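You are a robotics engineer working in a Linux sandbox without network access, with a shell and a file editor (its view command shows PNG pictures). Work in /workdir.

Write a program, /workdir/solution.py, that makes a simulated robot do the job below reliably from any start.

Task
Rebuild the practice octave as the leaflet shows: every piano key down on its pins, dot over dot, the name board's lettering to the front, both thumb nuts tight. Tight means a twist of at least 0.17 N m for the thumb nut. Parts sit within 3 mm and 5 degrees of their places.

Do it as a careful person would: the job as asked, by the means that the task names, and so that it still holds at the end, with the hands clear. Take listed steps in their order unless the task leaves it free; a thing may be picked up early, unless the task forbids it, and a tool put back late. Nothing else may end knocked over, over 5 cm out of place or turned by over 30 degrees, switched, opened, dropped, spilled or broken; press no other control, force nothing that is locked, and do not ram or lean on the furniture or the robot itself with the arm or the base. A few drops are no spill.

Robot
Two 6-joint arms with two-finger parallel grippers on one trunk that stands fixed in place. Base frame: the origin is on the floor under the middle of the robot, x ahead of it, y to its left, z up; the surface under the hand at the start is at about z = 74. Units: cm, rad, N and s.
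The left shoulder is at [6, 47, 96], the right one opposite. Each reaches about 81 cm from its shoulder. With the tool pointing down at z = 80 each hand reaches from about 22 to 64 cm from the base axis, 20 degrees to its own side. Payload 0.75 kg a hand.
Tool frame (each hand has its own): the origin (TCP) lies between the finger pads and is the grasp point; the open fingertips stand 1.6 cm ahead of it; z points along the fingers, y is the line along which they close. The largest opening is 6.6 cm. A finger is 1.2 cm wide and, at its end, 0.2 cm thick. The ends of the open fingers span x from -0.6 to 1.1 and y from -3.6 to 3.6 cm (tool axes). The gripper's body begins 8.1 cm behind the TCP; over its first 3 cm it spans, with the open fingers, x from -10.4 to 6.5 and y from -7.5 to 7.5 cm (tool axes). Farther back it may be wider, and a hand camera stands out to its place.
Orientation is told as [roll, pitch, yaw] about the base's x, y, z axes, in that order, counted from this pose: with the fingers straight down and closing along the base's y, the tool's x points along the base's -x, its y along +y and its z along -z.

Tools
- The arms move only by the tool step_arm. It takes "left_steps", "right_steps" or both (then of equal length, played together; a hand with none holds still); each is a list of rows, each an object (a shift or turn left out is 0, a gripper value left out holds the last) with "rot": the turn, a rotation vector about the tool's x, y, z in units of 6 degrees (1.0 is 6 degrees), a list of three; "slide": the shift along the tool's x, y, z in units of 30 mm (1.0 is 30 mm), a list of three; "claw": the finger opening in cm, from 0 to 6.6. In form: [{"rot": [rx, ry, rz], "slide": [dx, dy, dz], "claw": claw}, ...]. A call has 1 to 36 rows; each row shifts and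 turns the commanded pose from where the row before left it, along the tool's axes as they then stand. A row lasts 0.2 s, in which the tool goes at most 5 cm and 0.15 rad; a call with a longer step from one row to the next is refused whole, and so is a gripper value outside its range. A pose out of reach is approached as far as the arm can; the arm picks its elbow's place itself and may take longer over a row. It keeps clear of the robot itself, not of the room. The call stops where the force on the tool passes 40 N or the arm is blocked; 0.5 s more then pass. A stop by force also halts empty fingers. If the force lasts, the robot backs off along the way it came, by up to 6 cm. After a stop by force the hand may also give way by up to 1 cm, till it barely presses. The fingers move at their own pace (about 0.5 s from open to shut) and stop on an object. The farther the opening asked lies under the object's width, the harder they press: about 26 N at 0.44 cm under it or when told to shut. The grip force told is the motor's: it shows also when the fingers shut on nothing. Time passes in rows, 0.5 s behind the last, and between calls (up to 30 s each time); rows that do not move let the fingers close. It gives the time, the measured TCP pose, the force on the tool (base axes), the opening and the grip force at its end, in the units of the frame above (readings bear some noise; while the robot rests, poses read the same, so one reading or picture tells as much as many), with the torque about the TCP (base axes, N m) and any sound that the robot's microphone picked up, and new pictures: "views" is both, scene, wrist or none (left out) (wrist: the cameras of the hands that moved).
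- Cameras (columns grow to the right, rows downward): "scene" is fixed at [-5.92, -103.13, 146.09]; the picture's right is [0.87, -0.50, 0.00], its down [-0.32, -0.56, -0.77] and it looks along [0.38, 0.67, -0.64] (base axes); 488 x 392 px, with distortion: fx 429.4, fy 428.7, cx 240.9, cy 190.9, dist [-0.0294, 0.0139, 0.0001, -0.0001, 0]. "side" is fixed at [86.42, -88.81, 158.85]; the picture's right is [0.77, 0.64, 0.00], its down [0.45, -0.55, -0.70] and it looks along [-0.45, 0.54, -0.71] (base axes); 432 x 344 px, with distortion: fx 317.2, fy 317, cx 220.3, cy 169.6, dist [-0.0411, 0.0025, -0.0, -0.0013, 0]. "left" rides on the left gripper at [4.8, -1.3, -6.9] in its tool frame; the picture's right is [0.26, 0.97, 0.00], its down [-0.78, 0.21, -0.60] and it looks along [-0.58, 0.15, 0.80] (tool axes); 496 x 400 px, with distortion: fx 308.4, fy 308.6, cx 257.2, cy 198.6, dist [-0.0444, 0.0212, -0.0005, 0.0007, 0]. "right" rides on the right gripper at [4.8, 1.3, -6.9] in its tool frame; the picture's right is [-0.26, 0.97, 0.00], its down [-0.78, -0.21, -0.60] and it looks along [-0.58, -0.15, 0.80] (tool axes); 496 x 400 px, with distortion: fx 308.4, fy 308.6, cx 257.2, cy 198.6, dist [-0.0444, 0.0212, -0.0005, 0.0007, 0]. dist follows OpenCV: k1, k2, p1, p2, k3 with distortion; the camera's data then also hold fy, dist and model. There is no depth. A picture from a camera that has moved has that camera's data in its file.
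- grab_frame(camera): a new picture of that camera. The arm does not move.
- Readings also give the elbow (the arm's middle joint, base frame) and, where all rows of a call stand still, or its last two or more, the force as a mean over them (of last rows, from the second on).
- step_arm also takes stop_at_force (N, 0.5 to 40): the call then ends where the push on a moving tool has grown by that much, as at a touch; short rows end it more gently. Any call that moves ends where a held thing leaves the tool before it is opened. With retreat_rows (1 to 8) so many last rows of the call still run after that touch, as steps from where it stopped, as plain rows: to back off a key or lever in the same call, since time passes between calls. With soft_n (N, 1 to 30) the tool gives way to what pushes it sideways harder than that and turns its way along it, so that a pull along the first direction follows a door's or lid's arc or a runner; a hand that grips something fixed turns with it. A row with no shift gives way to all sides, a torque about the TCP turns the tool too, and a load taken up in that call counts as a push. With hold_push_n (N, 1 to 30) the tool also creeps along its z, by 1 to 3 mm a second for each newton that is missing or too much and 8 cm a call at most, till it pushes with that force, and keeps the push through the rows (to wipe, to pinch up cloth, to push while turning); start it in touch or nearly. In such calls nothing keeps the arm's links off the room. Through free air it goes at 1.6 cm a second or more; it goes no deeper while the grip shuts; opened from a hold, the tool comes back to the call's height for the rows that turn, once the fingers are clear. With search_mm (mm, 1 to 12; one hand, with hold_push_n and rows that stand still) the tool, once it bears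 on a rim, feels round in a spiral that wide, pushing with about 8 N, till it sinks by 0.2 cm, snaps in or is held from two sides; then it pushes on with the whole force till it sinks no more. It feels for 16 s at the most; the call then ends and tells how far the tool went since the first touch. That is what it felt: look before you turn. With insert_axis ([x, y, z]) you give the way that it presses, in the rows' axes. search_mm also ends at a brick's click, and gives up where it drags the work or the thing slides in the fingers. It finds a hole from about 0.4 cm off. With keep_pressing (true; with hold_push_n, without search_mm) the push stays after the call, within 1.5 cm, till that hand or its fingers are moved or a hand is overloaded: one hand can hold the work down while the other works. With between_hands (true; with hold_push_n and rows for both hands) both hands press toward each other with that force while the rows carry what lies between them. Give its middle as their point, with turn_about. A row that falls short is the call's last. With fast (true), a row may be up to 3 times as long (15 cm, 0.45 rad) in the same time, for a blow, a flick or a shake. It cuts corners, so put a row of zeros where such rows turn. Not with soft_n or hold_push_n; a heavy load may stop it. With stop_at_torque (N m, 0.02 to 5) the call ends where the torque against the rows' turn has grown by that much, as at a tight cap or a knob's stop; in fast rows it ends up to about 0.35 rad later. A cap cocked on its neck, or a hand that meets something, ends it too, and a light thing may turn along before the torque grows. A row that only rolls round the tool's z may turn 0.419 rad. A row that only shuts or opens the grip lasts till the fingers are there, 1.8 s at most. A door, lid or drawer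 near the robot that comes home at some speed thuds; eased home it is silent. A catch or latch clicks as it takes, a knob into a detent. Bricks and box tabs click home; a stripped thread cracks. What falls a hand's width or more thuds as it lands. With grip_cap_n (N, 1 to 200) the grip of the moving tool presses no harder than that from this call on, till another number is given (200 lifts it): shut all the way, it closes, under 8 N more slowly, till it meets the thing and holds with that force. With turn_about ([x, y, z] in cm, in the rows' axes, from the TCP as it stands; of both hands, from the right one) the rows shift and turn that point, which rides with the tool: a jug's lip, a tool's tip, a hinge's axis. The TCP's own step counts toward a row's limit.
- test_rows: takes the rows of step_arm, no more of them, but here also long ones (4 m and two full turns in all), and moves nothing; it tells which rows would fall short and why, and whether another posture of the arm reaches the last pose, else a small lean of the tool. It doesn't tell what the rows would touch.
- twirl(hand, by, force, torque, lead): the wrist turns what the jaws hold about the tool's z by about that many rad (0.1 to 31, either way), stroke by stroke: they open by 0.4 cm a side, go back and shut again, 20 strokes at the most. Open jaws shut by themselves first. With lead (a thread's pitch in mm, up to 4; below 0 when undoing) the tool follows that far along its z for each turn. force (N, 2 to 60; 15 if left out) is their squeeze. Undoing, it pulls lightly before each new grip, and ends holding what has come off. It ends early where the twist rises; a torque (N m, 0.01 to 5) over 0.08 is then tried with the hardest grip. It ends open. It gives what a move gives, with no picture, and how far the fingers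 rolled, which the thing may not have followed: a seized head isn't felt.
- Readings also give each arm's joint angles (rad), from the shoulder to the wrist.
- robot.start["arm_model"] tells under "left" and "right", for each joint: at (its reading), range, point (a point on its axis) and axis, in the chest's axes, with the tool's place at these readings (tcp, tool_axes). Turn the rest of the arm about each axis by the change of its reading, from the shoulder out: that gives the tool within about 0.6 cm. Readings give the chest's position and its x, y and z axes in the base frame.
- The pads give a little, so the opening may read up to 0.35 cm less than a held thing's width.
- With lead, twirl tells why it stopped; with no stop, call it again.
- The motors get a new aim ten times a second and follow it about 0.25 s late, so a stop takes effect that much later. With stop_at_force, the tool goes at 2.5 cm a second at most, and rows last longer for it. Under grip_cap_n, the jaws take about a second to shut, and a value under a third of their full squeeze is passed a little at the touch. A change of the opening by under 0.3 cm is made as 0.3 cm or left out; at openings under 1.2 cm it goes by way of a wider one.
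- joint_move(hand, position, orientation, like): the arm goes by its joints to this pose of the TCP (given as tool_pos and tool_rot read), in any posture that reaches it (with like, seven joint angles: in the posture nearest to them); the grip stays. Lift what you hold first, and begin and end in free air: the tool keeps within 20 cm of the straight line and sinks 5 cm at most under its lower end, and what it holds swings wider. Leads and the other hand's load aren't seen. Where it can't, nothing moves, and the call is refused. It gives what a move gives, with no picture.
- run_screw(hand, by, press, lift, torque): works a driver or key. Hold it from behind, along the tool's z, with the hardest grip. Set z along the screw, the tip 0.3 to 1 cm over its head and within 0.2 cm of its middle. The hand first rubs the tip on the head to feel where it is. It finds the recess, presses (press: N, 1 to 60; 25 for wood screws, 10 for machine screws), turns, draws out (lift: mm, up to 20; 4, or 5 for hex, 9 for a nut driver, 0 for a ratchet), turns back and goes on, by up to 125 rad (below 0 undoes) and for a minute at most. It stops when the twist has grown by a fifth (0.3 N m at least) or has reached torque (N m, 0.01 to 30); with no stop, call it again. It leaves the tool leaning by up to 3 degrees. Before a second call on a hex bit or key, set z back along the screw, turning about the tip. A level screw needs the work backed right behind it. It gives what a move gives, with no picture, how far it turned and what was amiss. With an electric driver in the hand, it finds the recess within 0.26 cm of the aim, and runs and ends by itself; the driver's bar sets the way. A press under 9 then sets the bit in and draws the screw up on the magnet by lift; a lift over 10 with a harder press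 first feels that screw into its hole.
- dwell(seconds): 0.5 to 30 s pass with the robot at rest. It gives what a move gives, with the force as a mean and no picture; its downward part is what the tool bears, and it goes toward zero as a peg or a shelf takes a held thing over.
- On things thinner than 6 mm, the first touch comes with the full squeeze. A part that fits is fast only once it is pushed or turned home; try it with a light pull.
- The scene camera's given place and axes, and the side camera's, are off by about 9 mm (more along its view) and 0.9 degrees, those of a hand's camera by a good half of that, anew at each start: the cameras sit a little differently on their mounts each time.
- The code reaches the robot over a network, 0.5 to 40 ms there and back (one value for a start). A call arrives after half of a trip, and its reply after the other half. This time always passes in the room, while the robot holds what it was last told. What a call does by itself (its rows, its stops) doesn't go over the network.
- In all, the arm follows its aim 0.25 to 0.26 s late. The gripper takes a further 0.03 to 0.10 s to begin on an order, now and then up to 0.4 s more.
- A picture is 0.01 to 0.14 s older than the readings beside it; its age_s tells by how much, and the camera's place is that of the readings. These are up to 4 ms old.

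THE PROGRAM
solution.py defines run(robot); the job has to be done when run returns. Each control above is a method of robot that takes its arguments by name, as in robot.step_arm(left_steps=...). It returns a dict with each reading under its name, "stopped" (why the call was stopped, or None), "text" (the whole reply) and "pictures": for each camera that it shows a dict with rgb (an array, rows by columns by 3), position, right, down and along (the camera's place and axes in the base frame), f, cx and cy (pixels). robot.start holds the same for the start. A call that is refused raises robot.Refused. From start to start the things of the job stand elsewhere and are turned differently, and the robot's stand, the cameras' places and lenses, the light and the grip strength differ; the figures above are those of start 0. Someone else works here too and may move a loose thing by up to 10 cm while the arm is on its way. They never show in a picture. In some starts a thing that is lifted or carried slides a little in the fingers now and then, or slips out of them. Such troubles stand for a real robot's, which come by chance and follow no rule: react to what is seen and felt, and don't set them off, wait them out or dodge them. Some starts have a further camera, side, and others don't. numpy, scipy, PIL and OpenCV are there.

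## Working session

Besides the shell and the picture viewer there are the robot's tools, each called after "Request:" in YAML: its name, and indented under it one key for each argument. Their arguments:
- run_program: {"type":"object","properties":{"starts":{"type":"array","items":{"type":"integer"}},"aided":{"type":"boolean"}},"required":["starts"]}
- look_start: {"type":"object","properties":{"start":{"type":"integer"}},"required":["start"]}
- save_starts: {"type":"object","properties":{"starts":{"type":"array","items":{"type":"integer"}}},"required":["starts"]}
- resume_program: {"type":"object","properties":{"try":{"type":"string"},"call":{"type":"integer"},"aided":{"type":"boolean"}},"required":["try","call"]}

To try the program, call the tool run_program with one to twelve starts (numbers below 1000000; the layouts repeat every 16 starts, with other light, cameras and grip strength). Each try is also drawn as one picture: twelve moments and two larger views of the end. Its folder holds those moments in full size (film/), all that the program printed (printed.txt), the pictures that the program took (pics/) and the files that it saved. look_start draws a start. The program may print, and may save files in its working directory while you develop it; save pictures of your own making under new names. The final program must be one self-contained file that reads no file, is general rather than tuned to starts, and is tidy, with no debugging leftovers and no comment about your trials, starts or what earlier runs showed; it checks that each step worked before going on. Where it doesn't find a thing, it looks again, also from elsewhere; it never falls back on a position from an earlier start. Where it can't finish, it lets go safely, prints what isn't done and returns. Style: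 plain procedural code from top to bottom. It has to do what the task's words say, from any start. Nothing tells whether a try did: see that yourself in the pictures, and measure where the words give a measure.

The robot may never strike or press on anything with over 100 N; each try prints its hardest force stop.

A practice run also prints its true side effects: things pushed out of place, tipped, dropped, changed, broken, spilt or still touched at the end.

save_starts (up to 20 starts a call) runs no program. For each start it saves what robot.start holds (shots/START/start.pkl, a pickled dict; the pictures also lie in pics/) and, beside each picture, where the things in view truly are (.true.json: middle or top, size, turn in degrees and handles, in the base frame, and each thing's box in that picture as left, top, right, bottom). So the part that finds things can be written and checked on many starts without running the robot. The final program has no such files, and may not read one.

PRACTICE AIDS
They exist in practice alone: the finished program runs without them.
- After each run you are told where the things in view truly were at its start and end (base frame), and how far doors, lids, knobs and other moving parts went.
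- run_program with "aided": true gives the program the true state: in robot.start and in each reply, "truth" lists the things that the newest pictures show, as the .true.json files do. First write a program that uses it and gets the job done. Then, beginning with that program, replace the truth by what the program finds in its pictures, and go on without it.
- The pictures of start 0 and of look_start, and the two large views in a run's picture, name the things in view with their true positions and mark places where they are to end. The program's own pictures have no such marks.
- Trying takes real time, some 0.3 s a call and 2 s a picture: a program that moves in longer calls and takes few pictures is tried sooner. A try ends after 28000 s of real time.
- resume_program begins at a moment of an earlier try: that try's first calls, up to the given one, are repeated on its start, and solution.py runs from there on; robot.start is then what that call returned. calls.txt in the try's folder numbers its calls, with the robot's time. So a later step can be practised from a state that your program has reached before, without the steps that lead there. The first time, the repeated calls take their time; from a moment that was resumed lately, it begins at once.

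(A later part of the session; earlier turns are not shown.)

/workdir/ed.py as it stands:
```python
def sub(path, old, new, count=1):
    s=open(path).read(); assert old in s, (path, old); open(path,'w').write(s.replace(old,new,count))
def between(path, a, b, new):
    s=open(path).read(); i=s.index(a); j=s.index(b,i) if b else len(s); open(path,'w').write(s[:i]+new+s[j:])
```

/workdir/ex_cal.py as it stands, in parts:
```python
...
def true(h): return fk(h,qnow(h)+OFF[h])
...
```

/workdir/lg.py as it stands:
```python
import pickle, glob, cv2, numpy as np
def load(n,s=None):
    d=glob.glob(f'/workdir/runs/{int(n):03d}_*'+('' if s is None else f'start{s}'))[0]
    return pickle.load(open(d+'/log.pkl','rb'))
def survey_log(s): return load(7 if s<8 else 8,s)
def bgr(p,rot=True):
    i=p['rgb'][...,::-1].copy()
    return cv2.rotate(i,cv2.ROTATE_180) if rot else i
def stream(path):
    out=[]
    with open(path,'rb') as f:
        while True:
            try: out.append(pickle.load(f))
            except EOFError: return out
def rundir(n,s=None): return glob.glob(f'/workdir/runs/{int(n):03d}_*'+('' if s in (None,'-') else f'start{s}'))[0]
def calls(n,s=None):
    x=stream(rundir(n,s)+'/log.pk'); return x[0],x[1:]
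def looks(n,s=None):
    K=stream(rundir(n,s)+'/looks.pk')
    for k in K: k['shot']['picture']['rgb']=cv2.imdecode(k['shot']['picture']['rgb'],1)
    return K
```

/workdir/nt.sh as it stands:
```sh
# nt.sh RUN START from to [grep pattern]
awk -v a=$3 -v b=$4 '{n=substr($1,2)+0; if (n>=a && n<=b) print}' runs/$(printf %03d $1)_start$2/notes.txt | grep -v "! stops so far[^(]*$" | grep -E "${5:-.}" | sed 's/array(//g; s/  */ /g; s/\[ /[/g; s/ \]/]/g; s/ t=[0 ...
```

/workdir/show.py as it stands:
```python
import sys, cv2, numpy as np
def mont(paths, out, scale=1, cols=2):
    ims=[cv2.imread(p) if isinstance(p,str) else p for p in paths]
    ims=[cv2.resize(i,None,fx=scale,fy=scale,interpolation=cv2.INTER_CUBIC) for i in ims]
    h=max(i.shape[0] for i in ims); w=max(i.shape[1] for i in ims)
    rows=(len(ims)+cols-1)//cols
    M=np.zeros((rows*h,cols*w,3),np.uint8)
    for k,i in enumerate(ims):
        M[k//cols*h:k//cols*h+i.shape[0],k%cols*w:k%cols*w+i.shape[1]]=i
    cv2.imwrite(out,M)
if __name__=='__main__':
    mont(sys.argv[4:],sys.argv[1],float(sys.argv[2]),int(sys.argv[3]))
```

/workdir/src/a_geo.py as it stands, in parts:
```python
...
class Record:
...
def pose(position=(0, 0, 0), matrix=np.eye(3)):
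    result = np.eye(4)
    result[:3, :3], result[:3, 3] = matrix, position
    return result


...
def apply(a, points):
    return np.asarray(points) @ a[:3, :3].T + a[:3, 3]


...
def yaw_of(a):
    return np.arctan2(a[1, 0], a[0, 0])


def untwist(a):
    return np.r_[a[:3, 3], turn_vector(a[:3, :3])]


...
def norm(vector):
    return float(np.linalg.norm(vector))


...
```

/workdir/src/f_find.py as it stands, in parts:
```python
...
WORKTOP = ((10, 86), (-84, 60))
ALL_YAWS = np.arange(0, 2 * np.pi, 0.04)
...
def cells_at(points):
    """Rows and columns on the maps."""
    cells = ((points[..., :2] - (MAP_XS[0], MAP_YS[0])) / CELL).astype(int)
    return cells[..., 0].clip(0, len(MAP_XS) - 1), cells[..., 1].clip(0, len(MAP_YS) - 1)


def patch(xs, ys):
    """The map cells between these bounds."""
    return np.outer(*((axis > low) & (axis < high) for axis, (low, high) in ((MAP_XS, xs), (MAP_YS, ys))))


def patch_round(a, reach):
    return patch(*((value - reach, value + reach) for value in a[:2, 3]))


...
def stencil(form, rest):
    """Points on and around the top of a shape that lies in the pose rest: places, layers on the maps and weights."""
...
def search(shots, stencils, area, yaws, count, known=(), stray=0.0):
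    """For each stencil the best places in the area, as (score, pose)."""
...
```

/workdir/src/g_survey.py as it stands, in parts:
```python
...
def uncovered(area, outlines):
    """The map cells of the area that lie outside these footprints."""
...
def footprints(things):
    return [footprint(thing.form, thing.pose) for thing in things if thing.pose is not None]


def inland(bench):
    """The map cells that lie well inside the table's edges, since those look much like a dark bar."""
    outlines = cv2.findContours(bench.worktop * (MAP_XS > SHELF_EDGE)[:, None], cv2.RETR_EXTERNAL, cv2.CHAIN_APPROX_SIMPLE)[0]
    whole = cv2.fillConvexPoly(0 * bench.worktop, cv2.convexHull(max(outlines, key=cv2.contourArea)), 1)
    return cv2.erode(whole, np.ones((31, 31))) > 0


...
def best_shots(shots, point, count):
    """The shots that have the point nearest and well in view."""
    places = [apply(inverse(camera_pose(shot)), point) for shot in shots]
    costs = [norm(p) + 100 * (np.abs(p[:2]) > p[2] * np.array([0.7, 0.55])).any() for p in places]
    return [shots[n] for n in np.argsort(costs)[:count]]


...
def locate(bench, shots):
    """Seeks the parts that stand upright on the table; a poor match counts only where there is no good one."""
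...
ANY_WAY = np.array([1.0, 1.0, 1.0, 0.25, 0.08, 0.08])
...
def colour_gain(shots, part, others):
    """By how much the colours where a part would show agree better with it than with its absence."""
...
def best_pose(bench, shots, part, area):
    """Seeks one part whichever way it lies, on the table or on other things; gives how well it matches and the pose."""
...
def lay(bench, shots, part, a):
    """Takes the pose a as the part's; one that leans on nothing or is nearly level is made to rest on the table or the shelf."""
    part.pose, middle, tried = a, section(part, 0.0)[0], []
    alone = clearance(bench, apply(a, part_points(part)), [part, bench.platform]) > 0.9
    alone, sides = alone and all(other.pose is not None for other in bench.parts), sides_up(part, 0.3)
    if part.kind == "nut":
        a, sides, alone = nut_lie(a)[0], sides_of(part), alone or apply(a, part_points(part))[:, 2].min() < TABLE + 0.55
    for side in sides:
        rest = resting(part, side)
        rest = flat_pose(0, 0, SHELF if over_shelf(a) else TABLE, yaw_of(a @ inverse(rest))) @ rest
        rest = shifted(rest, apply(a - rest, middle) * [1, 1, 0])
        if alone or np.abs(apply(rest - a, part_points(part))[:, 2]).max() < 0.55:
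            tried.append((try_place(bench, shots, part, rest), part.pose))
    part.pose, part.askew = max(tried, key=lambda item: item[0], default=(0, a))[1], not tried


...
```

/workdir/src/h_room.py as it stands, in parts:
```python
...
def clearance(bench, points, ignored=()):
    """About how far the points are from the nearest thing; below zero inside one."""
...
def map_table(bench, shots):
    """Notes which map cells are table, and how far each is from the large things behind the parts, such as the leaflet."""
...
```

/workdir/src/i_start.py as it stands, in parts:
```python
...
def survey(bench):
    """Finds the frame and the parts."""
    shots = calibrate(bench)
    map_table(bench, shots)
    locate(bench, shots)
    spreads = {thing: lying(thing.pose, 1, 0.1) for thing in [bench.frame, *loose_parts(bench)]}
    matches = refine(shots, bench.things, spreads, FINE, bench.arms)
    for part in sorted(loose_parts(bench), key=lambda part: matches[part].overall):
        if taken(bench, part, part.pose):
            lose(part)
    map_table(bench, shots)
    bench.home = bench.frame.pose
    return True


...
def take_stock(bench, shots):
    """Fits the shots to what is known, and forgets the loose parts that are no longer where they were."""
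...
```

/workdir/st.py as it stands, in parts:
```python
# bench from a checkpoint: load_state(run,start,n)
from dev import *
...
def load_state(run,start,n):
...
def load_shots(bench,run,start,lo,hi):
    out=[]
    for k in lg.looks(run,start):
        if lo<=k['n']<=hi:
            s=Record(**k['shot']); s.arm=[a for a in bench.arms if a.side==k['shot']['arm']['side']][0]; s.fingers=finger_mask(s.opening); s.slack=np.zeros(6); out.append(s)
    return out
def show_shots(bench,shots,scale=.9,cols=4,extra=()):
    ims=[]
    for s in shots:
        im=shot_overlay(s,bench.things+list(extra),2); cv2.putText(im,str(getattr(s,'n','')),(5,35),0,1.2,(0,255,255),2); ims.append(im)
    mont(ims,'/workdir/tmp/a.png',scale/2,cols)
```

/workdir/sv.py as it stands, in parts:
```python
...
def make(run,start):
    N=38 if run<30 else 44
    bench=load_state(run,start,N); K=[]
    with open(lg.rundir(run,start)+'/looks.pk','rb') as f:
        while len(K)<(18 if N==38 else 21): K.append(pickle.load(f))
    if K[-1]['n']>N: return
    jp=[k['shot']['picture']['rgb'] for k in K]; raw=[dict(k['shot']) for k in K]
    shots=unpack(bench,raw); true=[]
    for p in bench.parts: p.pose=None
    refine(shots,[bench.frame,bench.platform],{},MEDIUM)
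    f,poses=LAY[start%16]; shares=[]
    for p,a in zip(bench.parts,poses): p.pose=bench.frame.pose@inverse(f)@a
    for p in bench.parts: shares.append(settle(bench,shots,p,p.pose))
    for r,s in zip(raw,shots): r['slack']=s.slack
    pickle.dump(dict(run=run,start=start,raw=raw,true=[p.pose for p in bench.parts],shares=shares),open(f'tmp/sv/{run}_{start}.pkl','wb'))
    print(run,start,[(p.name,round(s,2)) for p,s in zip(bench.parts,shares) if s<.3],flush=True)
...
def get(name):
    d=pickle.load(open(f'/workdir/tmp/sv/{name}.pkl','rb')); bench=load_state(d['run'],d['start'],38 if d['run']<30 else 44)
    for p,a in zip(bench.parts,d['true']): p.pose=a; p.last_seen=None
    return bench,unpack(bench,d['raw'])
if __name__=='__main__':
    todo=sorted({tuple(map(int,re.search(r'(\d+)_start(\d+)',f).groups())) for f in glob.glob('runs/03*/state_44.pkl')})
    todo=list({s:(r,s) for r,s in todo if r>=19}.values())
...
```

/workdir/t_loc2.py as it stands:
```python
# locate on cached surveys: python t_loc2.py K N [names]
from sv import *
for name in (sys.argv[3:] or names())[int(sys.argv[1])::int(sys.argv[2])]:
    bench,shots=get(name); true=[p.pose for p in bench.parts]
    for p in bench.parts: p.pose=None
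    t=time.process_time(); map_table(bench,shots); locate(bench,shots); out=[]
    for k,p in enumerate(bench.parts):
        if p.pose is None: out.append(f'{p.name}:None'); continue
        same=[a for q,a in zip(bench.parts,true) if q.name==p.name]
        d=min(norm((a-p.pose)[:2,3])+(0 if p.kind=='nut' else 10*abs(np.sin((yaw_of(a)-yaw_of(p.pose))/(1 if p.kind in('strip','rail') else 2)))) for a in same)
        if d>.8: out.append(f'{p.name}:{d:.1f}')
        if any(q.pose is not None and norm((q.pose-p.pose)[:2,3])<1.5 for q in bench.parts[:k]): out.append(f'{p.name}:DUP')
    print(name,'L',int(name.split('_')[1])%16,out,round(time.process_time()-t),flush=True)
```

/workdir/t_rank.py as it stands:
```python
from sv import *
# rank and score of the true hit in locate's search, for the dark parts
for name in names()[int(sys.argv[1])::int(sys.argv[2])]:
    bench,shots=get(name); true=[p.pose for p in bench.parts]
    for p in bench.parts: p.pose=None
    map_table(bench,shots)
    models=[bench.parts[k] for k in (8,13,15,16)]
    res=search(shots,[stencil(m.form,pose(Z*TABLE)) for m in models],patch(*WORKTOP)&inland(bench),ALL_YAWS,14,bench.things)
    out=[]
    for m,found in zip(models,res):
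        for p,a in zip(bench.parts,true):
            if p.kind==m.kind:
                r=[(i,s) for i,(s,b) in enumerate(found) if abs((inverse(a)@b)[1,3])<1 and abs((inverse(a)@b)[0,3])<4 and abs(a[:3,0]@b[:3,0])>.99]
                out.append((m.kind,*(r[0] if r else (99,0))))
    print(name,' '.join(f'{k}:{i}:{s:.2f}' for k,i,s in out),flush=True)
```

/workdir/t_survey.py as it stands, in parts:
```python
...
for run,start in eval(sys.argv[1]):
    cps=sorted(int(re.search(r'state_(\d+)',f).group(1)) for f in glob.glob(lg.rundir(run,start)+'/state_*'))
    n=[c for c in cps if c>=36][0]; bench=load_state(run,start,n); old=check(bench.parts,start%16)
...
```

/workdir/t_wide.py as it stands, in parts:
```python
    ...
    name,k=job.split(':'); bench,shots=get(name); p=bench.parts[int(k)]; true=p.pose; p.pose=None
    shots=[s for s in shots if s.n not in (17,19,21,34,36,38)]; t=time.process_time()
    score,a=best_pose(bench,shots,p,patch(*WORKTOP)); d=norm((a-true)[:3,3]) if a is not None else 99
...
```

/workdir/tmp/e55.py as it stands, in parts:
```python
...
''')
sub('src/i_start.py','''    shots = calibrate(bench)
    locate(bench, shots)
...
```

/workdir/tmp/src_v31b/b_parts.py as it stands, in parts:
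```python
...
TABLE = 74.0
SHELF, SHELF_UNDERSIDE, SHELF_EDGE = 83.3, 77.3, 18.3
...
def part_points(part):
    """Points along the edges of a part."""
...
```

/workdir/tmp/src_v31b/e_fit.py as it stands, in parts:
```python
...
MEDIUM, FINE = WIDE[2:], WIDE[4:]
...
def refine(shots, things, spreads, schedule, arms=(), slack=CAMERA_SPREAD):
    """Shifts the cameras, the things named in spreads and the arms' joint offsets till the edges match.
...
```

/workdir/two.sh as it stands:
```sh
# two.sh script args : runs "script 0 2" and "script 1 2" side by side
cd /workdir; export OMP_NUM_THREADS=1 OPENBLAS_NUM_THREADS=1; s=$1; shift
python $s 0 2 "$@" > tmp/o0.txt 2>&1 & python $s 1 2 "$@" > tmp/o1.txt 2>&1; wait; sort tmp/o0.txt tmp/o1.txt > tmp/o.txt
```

```bash
cd /workdir && cat > tmp/t4.py <<'EOF'
from sv import *
for name in ['29_116']:
    bench,shots=get(name); true=[p.pose for p in bench.parts]
    for p in bench.parts: p.pose=None
    map_table(bench,shots)
    m=bench.parts[18]
    print(name,[a[:2,3].round(1) for a in true[18:]],[inland(bench)[cells_at(a[:3,3])] for a in true[18:]])
    res=search(shots,[stencil(m.form,pose(Z*TABLE))],uncovered(patch(*WORKTOP) & inland(bench), footprints(bench.things)),ALL_YAWS,30,bench.things)[0]
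    print([(round(s,2),*a[:2,3].round().tolist()) for s,a in res])
EOF
python - < tmp/t4.py; sed -i 's/if s.n not in (17,19,21,34,36,38)/if s.n not in ((17,19,21,34,36,38) if name<"30" else ())/; s/p.pose=None$/p.pose=None; map_table(bench,shots)/' t_wide.py; cat t_wide.py
```

```text
29_116 [array([ 59.6, -33.7]), array([ 66.8, -18.9])] [np.True_, np.True_]
[(0.93, 59.0, -34.0), (0.85, 55.0, -26.0), (0.84, 55.0, -47.0), (0.81, 46.0, -32.0), (0.8, 55.0, -42.0), (0.79, 55.0, -36.0), (0.79, 55.0, -31.0), (0.79, 55.0, -44.0), (0.79, 55.0, -38.0), (0.77, 55.0, -29.0), (0.77, 41.0, -21.0), (0.77, 55.0, -34.0), (0.75, 45.0, 11.0), (0.74, 51.0, -38.0), (0.74, 43.0, -21.0), (0.73, 47.0, 11.0), (0.73, 44.0, -32.0), (0.73, 30.0, 7.0), (0.73, 43.0, 11.0), (0.72, 38.0, -21.0), (0.72, 67.0, -19.0), (0.72, 48.0, -48.0), (0.72, 28.0, 7.0), (0.72, 48.0, -38.0), (0.72, 41.0, -44.0), (0.72, 32.0, 7.0), (0.72, 49.0, 16.0), (0.71, 41.0, 12.0), (0.71, 35.0, 7.0), (0.71, 42.0, -32.0)]
# wide best_pose on cached surveys: python t_wide.py K N name:part ...
from sv import *
jobs=sys.argv[3:] or [f'{n}:{(5*i)%20}' for i,n in enumerate(names())]
for job in jobs[int(sys.argv[1])::int(sys.argv[2])]:
    name,k=job.split(':'); bench,shots=get(name); p=bench.parts[int(k)]; true=p.pose; p.pose=None; map_table(bench,shots)
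    shots=[s for s in shots if s.n not in ((17,19,21,34,36,38) if name<"30" else ())]; t=time.process_time()
    score,a=best_pose(bench,shots,p,patch(*WORKTOP)); d=norm((a-true)[:3,3]) if a is not None else 99
    print(name,p.name,'ok' if d<1.5 and score>.15 else 'BAD',round(score,2),round(d,1),true[:2,3].round(),__import__('resource').getrusage(0).ru_maxrss//1024,'MB',round(time.process_time()-t),flush=True)
```

```bash
cd /workdir && python - <<'EOF'
from ed import *
sub('src/i_start.py','''    locate(bench, shots)
''','''    for _ in range(2):  # what has been found no longer misleads the search for the rest
        locate(bench, shots)
''')
sub('t_loc2.py','map_table(bench,shots); locate(bench,shots)','map_table(bench,shots); locate(bench,shots); locate(bench,shots)')
EOF
bash two.sh t_loc2.py 29_116 27_95 27_96 31_133 29_114 31_136; cat tmp/o.txt; python - <<'EOF' > tmp/jobs.txt
import glob,os
N=sorted(os.path.basename(f)[:-4] for f in glob.glob('/workdir/tmp/sv/*.pkl'))
N=[n for n in N if n>='28']
print(' '.join(f'{n}:{[16,13,15,8,14,18,16,17,3,19][i%10]}' for i,n in enumerate(N)),'31_136:16')
EOF
(bash two.sh t_wide.py $(cat tmp/jobs.txt); cp tmp/o.txt tmp/wide_gloss.txt); grep -c ok tmp/wide_gloss.txt; grep -E "BAD|31_136" tmp/wide_gloss.txt; awk '{s+=$NF; if ($(NF-2)>m) m=$(NF-2)} END{print NR, s/NR, m}' tmp/wide_gloss.txt
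```

```text
27_95 L 15 [] 27
27_96 L 0 ['purple key:None', 'name board:10.1'] 47
29_114 L 2 ['pink key:None', 'name board:10.1'] 52
29_116 L 4 [] 21
31_133 L 5 ['pink key:None'] 51
31_136 L 8 ['name board:10.3'] 21
41
31_136 name board ok 0.57 0.3 [63. 16.] 189 MB 8
31_136 thumb nut ok 0.66 0.1 [ 60. -41.] 194 MB 13
41 9.80488 194
```

```bash
cd /workdir && cat t_loc3.py | head -30; cat t_search.py | head -30; grep -h "sought" runs/03*/notes.txt | grep -v frame | awk '{print $(NF-7)}' | head -0; for r in 029 030 031; do grep -H "sought" runs/${r}_*/notes.txt | grep -v "frame sought"; done | wc -l
```

```text
from sv import *
import dev
for name in sys.argv[3:][int(sys.argv[1])::int(sys.argv[2])]:
    bench,shots=get(name); true=[p.pose for p in bench.parts]; log=[]
    for p in bench.parts: p.pose=None
    _s=dev.settle; _d=dev.dot_name; _se=dev.search; H=[]
    def s2(bench,shots,part,a):
        r=_s(bench,shots,part,a); log.append([part.kind,a,part.pose,r]); return r
    def d2(*a):
        r=_d(*a); log[-1].append(r); return r
    def se(*a,**k):
        r=_se(*a,**k); H.append(r); return r
    dev.settle,dev.dot_name,dev.search=s2,d2,se
    locate(bench,shots); dev.settle,dev.dot_name,dev.search=_s,_d,_se
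    print(name,'00 settles',len(log))
    for p,t in zip(bench.parts,true):
        if p.pose is None:
            if p.kind=='cheek': t=min([a for q,a in zip(bench.parts,true) if q.kind=='cheek'],key=lambda a:-min(norm((a-q.pose)[:2,3]) for q in bench.parts if q.kind=='cheek' and q.pose is not None))
            rel=lambda a:(lambda g:f'({g[0,3]:.1f} {g[1,3]:.1f} {yaw_of(g):.2f})')(inverse(t)@a)
            print(name,p.name,t[:2,3].round(),'hits',[(k,round(s,2),rel(a)) for k,f in enumerate(H[0]) for s,a in f if norm((inverse(t)@a)[:2,3]/[8,1.5])<1][:5])
            print(name,p.name,'tries',[(l[0],rel(l[1]),rel(l[2]),round(l[3],2),l[4:]) for l in log if norm((inverse(t)@l[1])[:2,3]/[8,1.5])<1][:4])
from dev import *
def truth(st):
    out=[]
    s,L=survey_log(st); seen={}
    for t in s['truth']: out.append(t)
    return out
if __name__=='__main__':
  for st in eval(sys.argv[1]):
    s,bench,shots=pickle.load(open(f'tmp/cal{st}.pkl','rb')); t=time.time()
    dz=[]
    for a in bench.arms:
        T=hand_pose((10,0,85.3)); q=joints_for(a,T); dz.append(tool_poses(a,q+a.offsets)[0][2,3]-85.3)
    kinds={'white':bench.parts[1]}; kinds.update({p.kind:p for p in bench.parts if p.kind!='white'})
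    res=search(shots,[stencil(p.form,pose(Z*TABLE)) for p in kinds.values()],WORKTOP,np.arange(0,2*np.pi,0.04),14)
    print(st,np.round(dz,2),round(time.time()-t,1))
    for (k,p),r in zip(kinds.items(),res):
        r=[x for x in r if not overlaps(p.form,x[1],[bench.frame])]
        n=sum(q.kind==k for q in bench.parts)
        print('   ',k,np.round([x[0] for x in r[:n]],2),np.round([x[0] for x in r[n:n+3]],2))
107
```

```bash
cd /workdir && cat > t_seek.py <<'EOF'
# replays the close searches of real runs: python t_seek.py K N [runs]
from st import *
import re,dev,lg
dev.note=lambda *a:None
jobs=[]
for r in map(int,sys.argv[3:] or (29,30,31)):
    for f in sorted(glob.glob(f'runs/{r:03d}_*/notes.txt')):
        start=int(re.search(r'start(\d+)',f).group(1)); cp=0; first=True
        for l in open(f):
            m=re.match(r'\[(\d+)[^\]]*\] (.*)',l)
            if not m: continue
            n,t=int(m.group(1)),m.group(2)
            if t.startswith('checkpoint'): cp,first=n,True
            k=re.match(r'sought (.*) True (\S+) (?:array\()?\[(.*?)\]',t)
            if t.startswith('sought'):
                if k and first and n-cp<16: jobs.append((r,start,cp,n,k.group(1),float(k.group(2)),np.array(k.group(3).replace(',',' ').split(),float)))
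                first=False
for r,start,cp,n,name,score,tw in jobs[int(sys.argv[1])::int(sys.argv[2])]:
    bench=load_state(r,start,cp); shots=load_shots(bench,r,start,cp+1,n)[-5:]
    part=next((p for p in bench.parts if p.name==name and p.pose is None),None)
    if part is None or part.last_seen is None: continue
    t=time.process_time(); take_stock(bench,shots); s,a=best_pose(bench,shots,part,patch_round(part.last_seen,18))
    d=norm(a[:3,3]-tw[:3]); print(r,start,n,name,score,round(s,2),round(d,1),'DIFF' if d>.5 or s<score-.08 else '',round(time.process_time()-t),flush=True)
EOF
grep -m2 "sought" runs/031_start140/notes.txt; time bash two.sh t_seek.py; wc -l < tmp/o.txt; grep -vE "^[0-9]+ [0-9]+ [0-9]+ .* [0-9.]+  [0-9]+$" tmp/o.txt | cut -c1-150
```

```text
[76 t=171] frame sought [np.float64(0.6498428000133785), np.float64(0.6498181889921362)] [ 0.2   -0.156  0.     0.    -0.     0.005]
[91 t=211] sought red key True 0.62 [ 26.135 -26.848  74.02    0.007   0.001   0.   ]
70
29 105 637 name board 0.47 0.26 3.7 DIFF 16
29 108 464 black key 0.02 0.04 3.6 DIFF 29
29 108 48 teal key 0.03 0.02 10.2 DIFF 35
29 108 510 black key 0.02 0.02 4.5 DIFF 30
29 108 556 black key 0.02 0.04 7.7 DIFF 29
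29 108 602 black key 0.03 0.02 12.0 DIFF 29
31 136 619 name board 0.24 0.26 4.4 DIFF 24
31 136 776 name board 0.3 0.33 2.0 DIFF 23
31 141 755 rail 0.35 0.35 0.5 DIFF 10
real	7m29.408s
user	14m43.445s
sys	0m2.360s
```

```bash
cd /workdir && W=200 ./nt.sh 29 105 600 660 "sought|SETBACK|==" ; W=200 ./nt.sh 31 136 590 800 "sought|SETBACK|==" | head -20; cat > tmp/t5.py <<'EOF'
from st import *
import dev
dev.note=lambda *a:None
import re,lg
r,start,n=29,105,637
cps=sorted(int(re.search(r'state_(\d+)',f).group(1)) for f in glob.glob(lg.rundir(r,start)+'/state_*'))
cp=max(c for c in cps if c<n)
bench=load_state(r,start,cp); shots=load_shots(bench,r,start,cp+1,n)[-5:]
part=bench.parts[16]; take_stock(bench,shots)
J=dev.judge
def j(b,s,p,a,sch):
    o=J(b,s,p,a,sch)
    if o[0]>.1: print(len(sch),sch[0],untwist(a).round(1),'->',round(o[0],2),untwist(o[1]).round(2))
    return o
dev.judge=j
S=dev.search
def s2(*a):
    o=S(*a); print('hits',[(round(s,2),*h[:2,3].round(1).tolist(),round(yaw_of(h),1)) for s,h in sorted(sum(o,[]),key=lambda h:-h[0])[:8]]); return o
dev.search=s2
s,a=best_pose(bench,shots,part,patch_round(part.last_seen,18)); part.pose=a
show_shots(bench,shots,.9,3)
EOF
python - < tmp/t5.py
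```

```text
[602] == name board left 3.85 -0.6 0.15 True
[610] SETBACK the name board slipped out of the hand
[621] sought name board True 0.48 [64.707 16.631 74.735 1.221 1.337 1.267]
[637] sought name board True 0.47 [52.347 15.495 74.691 1.212 1.328 1.265]
[637] == name board left 0.0 0 0 False
[619] sought name board True 0.24 [19.053 6.574 78.925 0.113 -0.063 1.549]
[651] sought name board False 0.34 [19.644 5.705 78.693 0.03 -0.092 1.549]
[661] sought name board True 0.12 [19.09 4.874 77.706 -0.006 -0.043 1.558]
[661] SETBACK the name board is not in sight
[671] sought name board True 0.09 [19.094 5.541 77.918 -0.067 0.031 1.566]
[703] sought name board False 0.3 [19.09 5.685 75.332 0.118 0.075 1.558]
[713] sought name board True 0.23 [18.875 13.082 74.218 -0.085 -0.054 1.575]
[713] SETBACK the name board is not in sight
[723] sought name board True 0.34 [18.936 6.828 79.521 0.046 0.083 -1.584]
[755] sought name board False 0.36 [18.819 -8.586 74.258 0.1 0.104 1.558]
[766] sought name board True 0.28 [18.984 -7.335 77.297 0.099 -0.036 1.565]
[766] SETBACK the name board is not in sight
[776] sought name board True 0.3 [18.965 5.426 75.384 0.03 0.046 1.563]
hits [(0.91, 56.0, 16.1, np.float64(1.7)), (0.9, 56.0, 16.0, np.float64(-1.5)), (0.83, 53.1, 15.9, np.float64(1.6)), (0.71, 54.3, 15.0, np.float64(1.8)), (0.68, 54.9, 18.0, np.float64(1.6)), (0.64, 55.1, 25.6, np.float64(-1.5)), (0.64, 56.9, 6.4, np.float64(-1.5)), (0.63, 51.4, 25.3, np.float64(-1.4))]
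3 (18, 7) [56.6 18.1 75.7 -1.2 -1.3  1.3] -> 0.33 [55.86 16.6  74.06 -0.75 -0.8   1.52]
3 (10, 4) [56.  15.4 74.1 -0.7 -0.8  1.5] -> 0.26 [55.99 15.78 74.03 -0.77 -0.86  1.5 ]
hits []
hits [(0.8, 52.3, 15.2, np.float64(1.7)), (0.8, 52.3, 15.2, np.float64(-1.4)), (0.79, 55.7, 15.7, np.float64(1.7)), (0.79, 56.0, 16.4, np.float64(-1.5)), (0.76, 53.1, 18.0, np.float64(-1.5)), (0.76, 52.3, 14.5, np.float64(1.7)), (0.76, 55.7, 17.0, np.float64(1.7)), (0.76, 53.1, 18.0, np.float64(1.6))]
3 (18, 7) [53.1 18.  75.3 -0.1 -0.1 -1.5] -> 0.2 [52.47 17.07 74.07 -0.31  0.33 -1.47]
3 (18, 7) [52.3 16.6 76.2  1.2  1.3  1.3] -> 0.57 [52.42 15.67 74.55  1.2   1.33  1.23]
3 (18, 7) [53.1 18.  75.7  0.   0.  -1.5] -> 0.18 [52.53 17.22 74.29 -0.25  0.29 -1.47]
3 (18, 7) [52.1 15.2 77.1  1.3  1.2  1.5] -> 0.58 [52.46 15.71 74.52  1.21  1.34  1.21]
3 (18, 7) [55.4 15.8 77.1 -0.9 -1.4  1.1] -> 0.4 [56.13 15.91 74.31 -1.2  -1.3   1.25]
```

View /workdir/tmp/a.png

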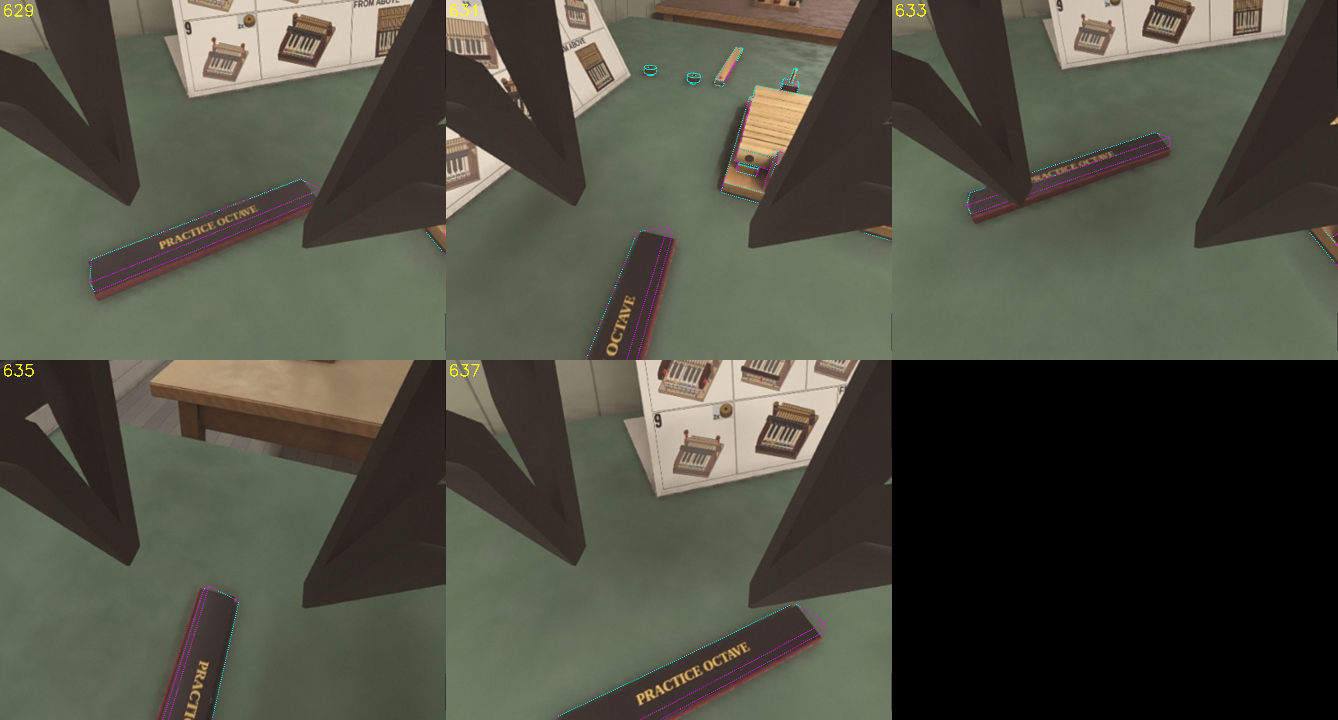

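```bash
cd /workdir && python - <<'EOF'
s=open('tmp/t5.py').read()
s=s.replace("""    o=J(b,s,p,a,sch)
    if o[0]>.1: print(len(sch),sch[0],untwist(a).round(1),'->',round(o[0],2),untwist(o[1]).round(2))""","""    o=J(b,s,p,a,sch)
    pr=Record(**{**vars(p),'pose':o[1]}); m=refine(best_shots(s,a[:3,3],4),[pr],{pr:ANY_WAY*1e-3},FINE,slack=None)[pr]
    if m.overall>.4: print(sch[0],untwist(a).round(1),'->',round(o[0],2),round(m.overall,2),untwist(o[1]).round(2),apply(o[1],part_points(p))[:,2].min().round(2))""").replace("show_shots(bench,shots,.9,3)","print([s.slack.round(2) for s in shots])")
open('tmp/t5.py','w').write(s)
EOF
python - < tmp/t5.py
```

```text
hits [(0.91, 56.0, 16.1, np.float64(1.7)), (0.9, 56.0, 16.0, np.float64(-1.5)), (0.83, 53.1, 15.9, np.float64(1.6)), (0.71, 54.3, 15.0, np.float64(1.8)), (0.68, 54.9, 18.0, np.float64(1.6)), (0.64, 55.1, 25.6, np.float64(-1.5)), (0.64, 56.9, 6.4, np.float64(-1.5)), (0.63, 51.4, 25.3, np.float64(-1.4))]
(18, 7) [52.6 15.7 74.5  1.2  1.3  1.3] -> 0.0 0.4 [52.49 15.75 74.45  1.2   1.33  1.21] 73.43
(18, 7) [51.4 15.9 75.7  1.2  1.2  1.2] -> 0.0 0.41 [52.48 15.76 74.47  1.2   1.33  1.21] 73.43
(18, 7) [53.2 17.9 75.7  1.2  1.3  1.3] -> 0.0 0.41 [52.48 15.76 74.47  1.2   1.33  1.21] 73.42
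hits []
(10, 4) [52.6 15.8 74.3  1.2  1.3  1.2] -> 0.0 0.41 [52.48 15.74 74.5   1.2   1.33  1.21] 73.46
(10, 4) [52.6 14.6 74.4  1.2  1.3  1.2] -> 0.0 0.41 [52.48 15.74 74.5   1.2   1.33  1.21] 73.47
hits [(0.8, 52.3, 15.2, np.float64(1.7)), (0.8, 52.3, 15.2, np.float64(-1.4)), (0.79, 55.7, 15.7, np.float64(1.7)), (0.79, 56.0, 16.4, np.float64(-1.5)), (0.76, 53.1, 18.0, np.float64(-1.5)), (0.76, 52.3, 14.5, np.float64(1.7)), (0.76, 55.7, 17.0, np.float64(1.7)), (0.76, 53.1, 18.0, np.float64(1.6))]
(18, 7) [52.3 15.2 75.8  1.2  1.2  1.4] -> 0.0 0.4 [52.48 15.74 74.47  1.2   1.33  1.21] 73.46
(18, 7) [51.4 18.1 77.  -1.3  1.1 -1.3] -> 0.0 0.41 [52.48 15.77 74.47 -1.32  1.19 -1.15] 73.41
(18, 7) [52.3 14.5 76.2  1.2  1.3  1.3] -> 0.0 0.41 [52.48 15.75 74.48  1.2   1.33  1.21] 73.45
(18, 7) [51.4 17.9 77.4 -1.2  1.2 -1.2] -> 0.0 0.41 [52.48 15.76 74.48 -1.32  1.19 -1.14] 73.43
(18, 7) [52.1 15.2 77.1  1.3  1.2  1.5] -> 0.58 0.41 [52.46 15.71 74.52  1.21  1.34  1.21] 73.54
(18, 7) [51.4 14.5 78.3  1.   1.3  1.1] -> 0.0 0.41 [52.48 15.76 74.48  1.2   1.33  1.21] 73.42
(10, 4) [52.5 15.7 74.5  1.2  1.3  1.2] -> 0.0 0.41 [52.48 15.74 74.5   1.2   1.33  1.21] 73.47
(10, 4) [52.4 15.7 74.6  1.2  1.3  1.2] -> 0.0 0.41 [52.48 15.74 74.5   1.2   1.33  1.21] 73.47
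[array([-0.02,  0.02, -0.01, -0.  , -0.  , -0.  ]), array([-0.03, -0.  ,  0.06, -0.  ,  0.  ,  0.  ]), array([-0.01,  0.05, -0.  , -0.  , -0.  , -0.  ]), array([0., 0., 0., 0., 0., 0.]), array([0., 0., 0., 0., 0., 0.])]
```

```bash
cd /workdir && cat > tmp/e60.py <<'EOF'
from ed import *
between('src/g_survey.py','    sunk = clearance(bench, spine)','\n\ndef variants','''    sunk = TABLE - apply(probe.pose, part_points(part))[:, 2].min()
    borne = spine[6, 2] > SHELF if spine[6, 0] < SHELF_EDGE else bench.worktop[cells_at(spine[6])]
    credit = np.clip(4 * colour_gain(shots, probe, others), 0.1, 1) * np.clip(2 - 2 * sunk, 0, 1)
    return (0.7 * match.overall + 0.3 * match.share) * credit * bool(borne and clearance(bench, spine) > -0.3), probe.pose
''')
EOF
python - < tmp/e60.py; cp tmp/o.txt tmp/seek0.txt;  time bash two.sh t_seek.py; wc -l < tmp/o.txt; grep DIFF tmp/o.txt | cut -c1-150; awk '{print $(NF-2)}' tmp/o.txt | head -0; grep -v DIFF tmp/o.txt | awk '{print $(NF-2), $0}' | sort -n | head -12 | cut -d' ' -f2-
```

```text
70
29 108 464 black key 0.02 0.04 3.6 DIFF 29
29 108 48 teal key 0.03 0.02 10.2 DIFF 36
29 108 510 black key 0.02 0.02 4.5 DIFF 30
29 108 556 black key 0.02 0.04 7.7 DIFF 29
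29 108 602 black key 0.03 0.02 12.0 DIFF 36
31 136 619 name board 0.24 0.26 4.4 DIFF 23
31 136 776 name board 0.3 0.33 2.0 DIFF 25
31 141 755 rail 0.35 0.59 8.3 DIFF 3
31 136 671 name board 0.09 0.1 0.1  25
31 136 723 name board 0.34 0.34 0.2  24
31 136 827 name board 0.35 0.36 0.4  20
30 125 319 purple key 0.46 0.39 0.0  10
30 125 760 name board 0.41 0.41 0.0  8
29 108 666 black key 0.44 0.44 0.0  17
30 120 104 orange key 0.45 0.44 0.0  9
30 120 501 cheek block 0.45 0.44 0.0  8
31 140 570 front strip 0.46 0.45 0.0  5
30 125 298 purple key 0.48 0.46 0.0  9
29 105 637 name board 0.47 0.47 0.0  6
29 105 621 name board 0.48 0.48 0.0  7
real	7m43.322s
user	14m40.119s
sys	0m2.329s
```

```bash
cd /workdir && W=200 ./nt.sh 31 141 715 830 "sought|SETBACK|==|sight" | head -20; sed -i 's/r,start,n=29,105,637/r,start,n=31,141,755/; s/parts\[16\]/parts[17]/; s/^print(\[s.slack.*/show_shots(bench,shots,.9,3)/' tmp/t5.py; python - < tmp/t5.py | cut -c1-200 | tail -12
```

```text
[741] sight rail right 0.7 0.0 109.0 [0.221 -0.003 -0. 0. -0. -0.006] [-0. 0.003 -0.005 0. -0. -0.]
[755] sought rail True 0.35 [63.794 -33.874 73.772 -0.02 -0.031 1.51]
[786] sought rail False 0.67 [62.997 -42.076 74.015 0.018 -0.011 -1.626]
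[797] sought rail True 0.72 [63.156 -42.058 73.848 0.038 -0.009 -1.627]
[797] == rail right 0.6 -0.2 0 False
[799] sight rail right 0.55 0.54 97.0 [0.237 0.133 -0. 0. -0. 0.004] [-0.004 0.007 -0. -0. -0. 0.]
[801] sight rail right 0.51 0.5 168.0 [0.002 0.063 -0. 0. 0. -0.001] [0.003 0.036 -0.03 -0. 0. 0.]
[822] == thumb nut right 8.74 0.45 0 True
[824] sight thumb nut right 0.66 0.61 95.0 [-0.084 0.103 -0. 0. -0. -0.001] [0.044 0.024 0.085 0.001 0.001 -0.001]
[826] sight thumb nut right 0.8 0.85 89.0 [0.092 0.035 0. 0. -0. 0.001] [0.014 -0.002 0.066 -0. 0. 0.]
(18, 7) [ 63.3 -32.4  74.3  -0.   -0.    1.5] -> 0.38 0.46 [ 63.87 -32.51  73.79  -0.02  -0.03   1.51] 73.68
(18, 7) [ 64.5 -32.7  74.3  -0.   -0.    1.4] -> 0.39 0.46 [ 63.85 -33.08  73.78  -0.03  -0.03   1.51] 73.69
(18, 7) [ 64.  -43.2  74.    0.   -0.   -1.6] -> 0.73 0.61 [ 63.3  -42.13  73.74   0.05  -0.02  -1.63] 73.53
(10, 4) [ 63.3 -42.1  73.7   0.   -0.   -1.6] -> 0.58 0.63 [ 63.36 -42.21  73.58   0.04  -0.03  -1.63] 73.46
(10, 4) [ 63.2 -43.3  73.7   0.   -0.   -1.6] -> 0.32 0.51 [ 63.31 -43.09  73.56   0.04  -0.03  -1.63] 73.44
(10, 4) [ 63.4 -40.9  73.8   0.   -0.   -1.6] -> 0.36 0.54 [ 63.44 -40.96  73.58   0.04  -0.03  -1.63] 73.46
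(10, 4) [ 63.3 -42.1  73.7   0.   -0.   -1.6] -> 0.59 0.64 [ 63.36 -42.21  73.58   0.04  -0.03  -1.63] 73.46
(10, 4) [ 63.2 -43.3  73.7   0.   -0.   -1.6] -> 0.32 0.51 [ 63.31 -43.1   73.56   0.04  -0.03  -1.63] 73.44
(10, 4) [ 63.4 -40.9  73.8   0.   -0.   -1.6] -> 0.36 0.54 [ 63.45 -40.89  73.58   0.04  -0.03  -1.63] 73.46
(10, 4) [ 63.8 -33.1  73.8  -0.   -0.    1.5] -> 0.34 0.47 [ 63.84 -33.13  73.77  -0.02  -0.03   1.51] 73.67
(10, 4) [ 63.9 -31.9  73.8  -0.   -0.    1.5] -> 0.33 0.45 [ 63.92 -31.69  73.78  -0.02  -0.03   1.51] 73.7
(10, 4) [ 63.8 -34.3  73.8  -0.   -0.    1.5] -> 0.35 0.47 [ 63.76 -34.41  73.77  -0.02  -0.03   1.51] 73.63
```

View /workdir/tmp/a.png

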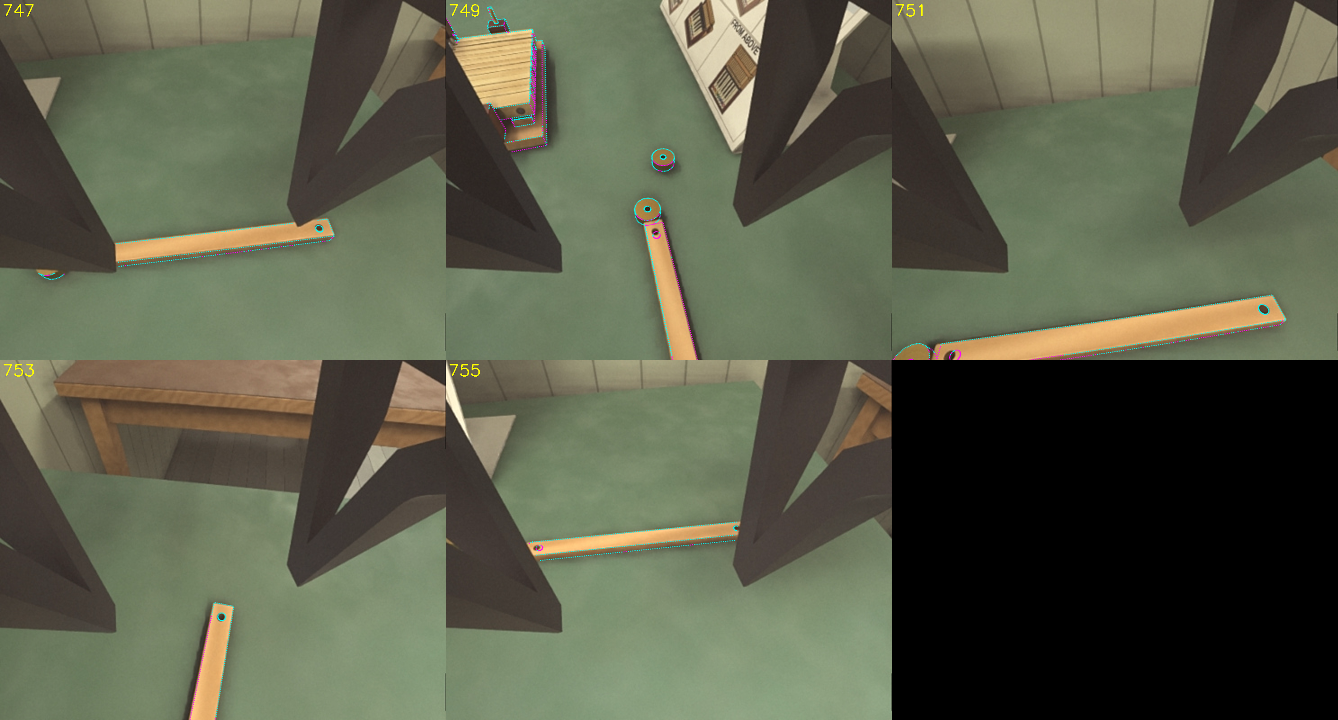

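```bash
cd /workdir && python - <<'EOF'
from ed import *
sub('src/g_survey.py','np.clip(2 - 2 * sunk, 0, 1)','np.clip(2.2 - 2 * sunk, 0, 1)')
sub('src/g_survey.py','if alone or np.abs(apply(rest - a, part_points(part))[:, 2]).max() < 0.55:','if alone or apply(a - rest, part_points(part))[:, 2].max() < 0.55:')
EOF
./build.sh main.py && python chk.py solution.py; cat mk.sh; time bash mk.sh "12 2003" "8 2004 dict(fitted=13,drop={2:3})"
```

```text
undefined _L in note
undefined _L in note
undefined _L in snap
undefined _L in play
undefined _L in checkpoint
undefined _L in checkpoint
undefined _L in set_up
undefined _L in run
undefined _L in run
unused ['_os', '_refine']
# mk.sh "LAYOUT SEED events" ... : mock runs, two at a time
cd /workdir; for j in "$@"; do echo "$j"; done | xargs -P2 -I{} -d'\n' bash -c 'read l s e <<< "{}"; OMP_NUM_THREADS=1 timeout 1500 python mock.py $l $s "${e:-dict()}" $FILE > tmp/m$s.txt 2>&1'
for j in "$@"; do read l s e <<< "$j"; echo "== $l $s: $(grep -v '^[0-9]*$' tmp/m$s.txt | uniq | tail -n ${N:-8} | cut -c1-${W:-130})"; done
== 12 2003:    <mock 519> hit frame 3.74 -0.22
   <mock 521> hit frame 3.49 -0.22
   <mock 522> hit frame 2.4 -0.24
The octave is rebuilt and both thumb nuts are tight.
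mock: placed 20 nuts [np.float64(0.0), np.float64(0.0)] calls 746 real 198
== 8 2004:    <mock 70> DROP cheek block [31.892 -3.989 85.027]
   <mock 70> cheek block fell [-1.864  9.963 -9.842  1.569  0.104  0.103] up [-0.  1. -0.]
Setback: the cheek block slipped out of the hand.
   <mock 217> hit frame 3.88 -0.21
   <mock 219> hit frame 3.48 -0.24
   <mock 220> hit frame 2.52 -0.24
The octave is rebuilt and both thumb nuts are tight.
mock: placed 20 nuts [np.float64(0.0), np.float64(0.0)] calls 431 real 114
real	3m18.927s
user	5m9.035s
sys	0m2.026s
```

```bash
cd /workdir && rm -rf tmp/src_v32 && cp -r src tmp/src_v32; df -h /workdir | tail -1; free -m | head -2
```

```text
/dev/vda        252G   15G   67G  19% /
               total        used        free      shared  buff/cache   available
Mem:            3984         409        2929          13         919        3575
```

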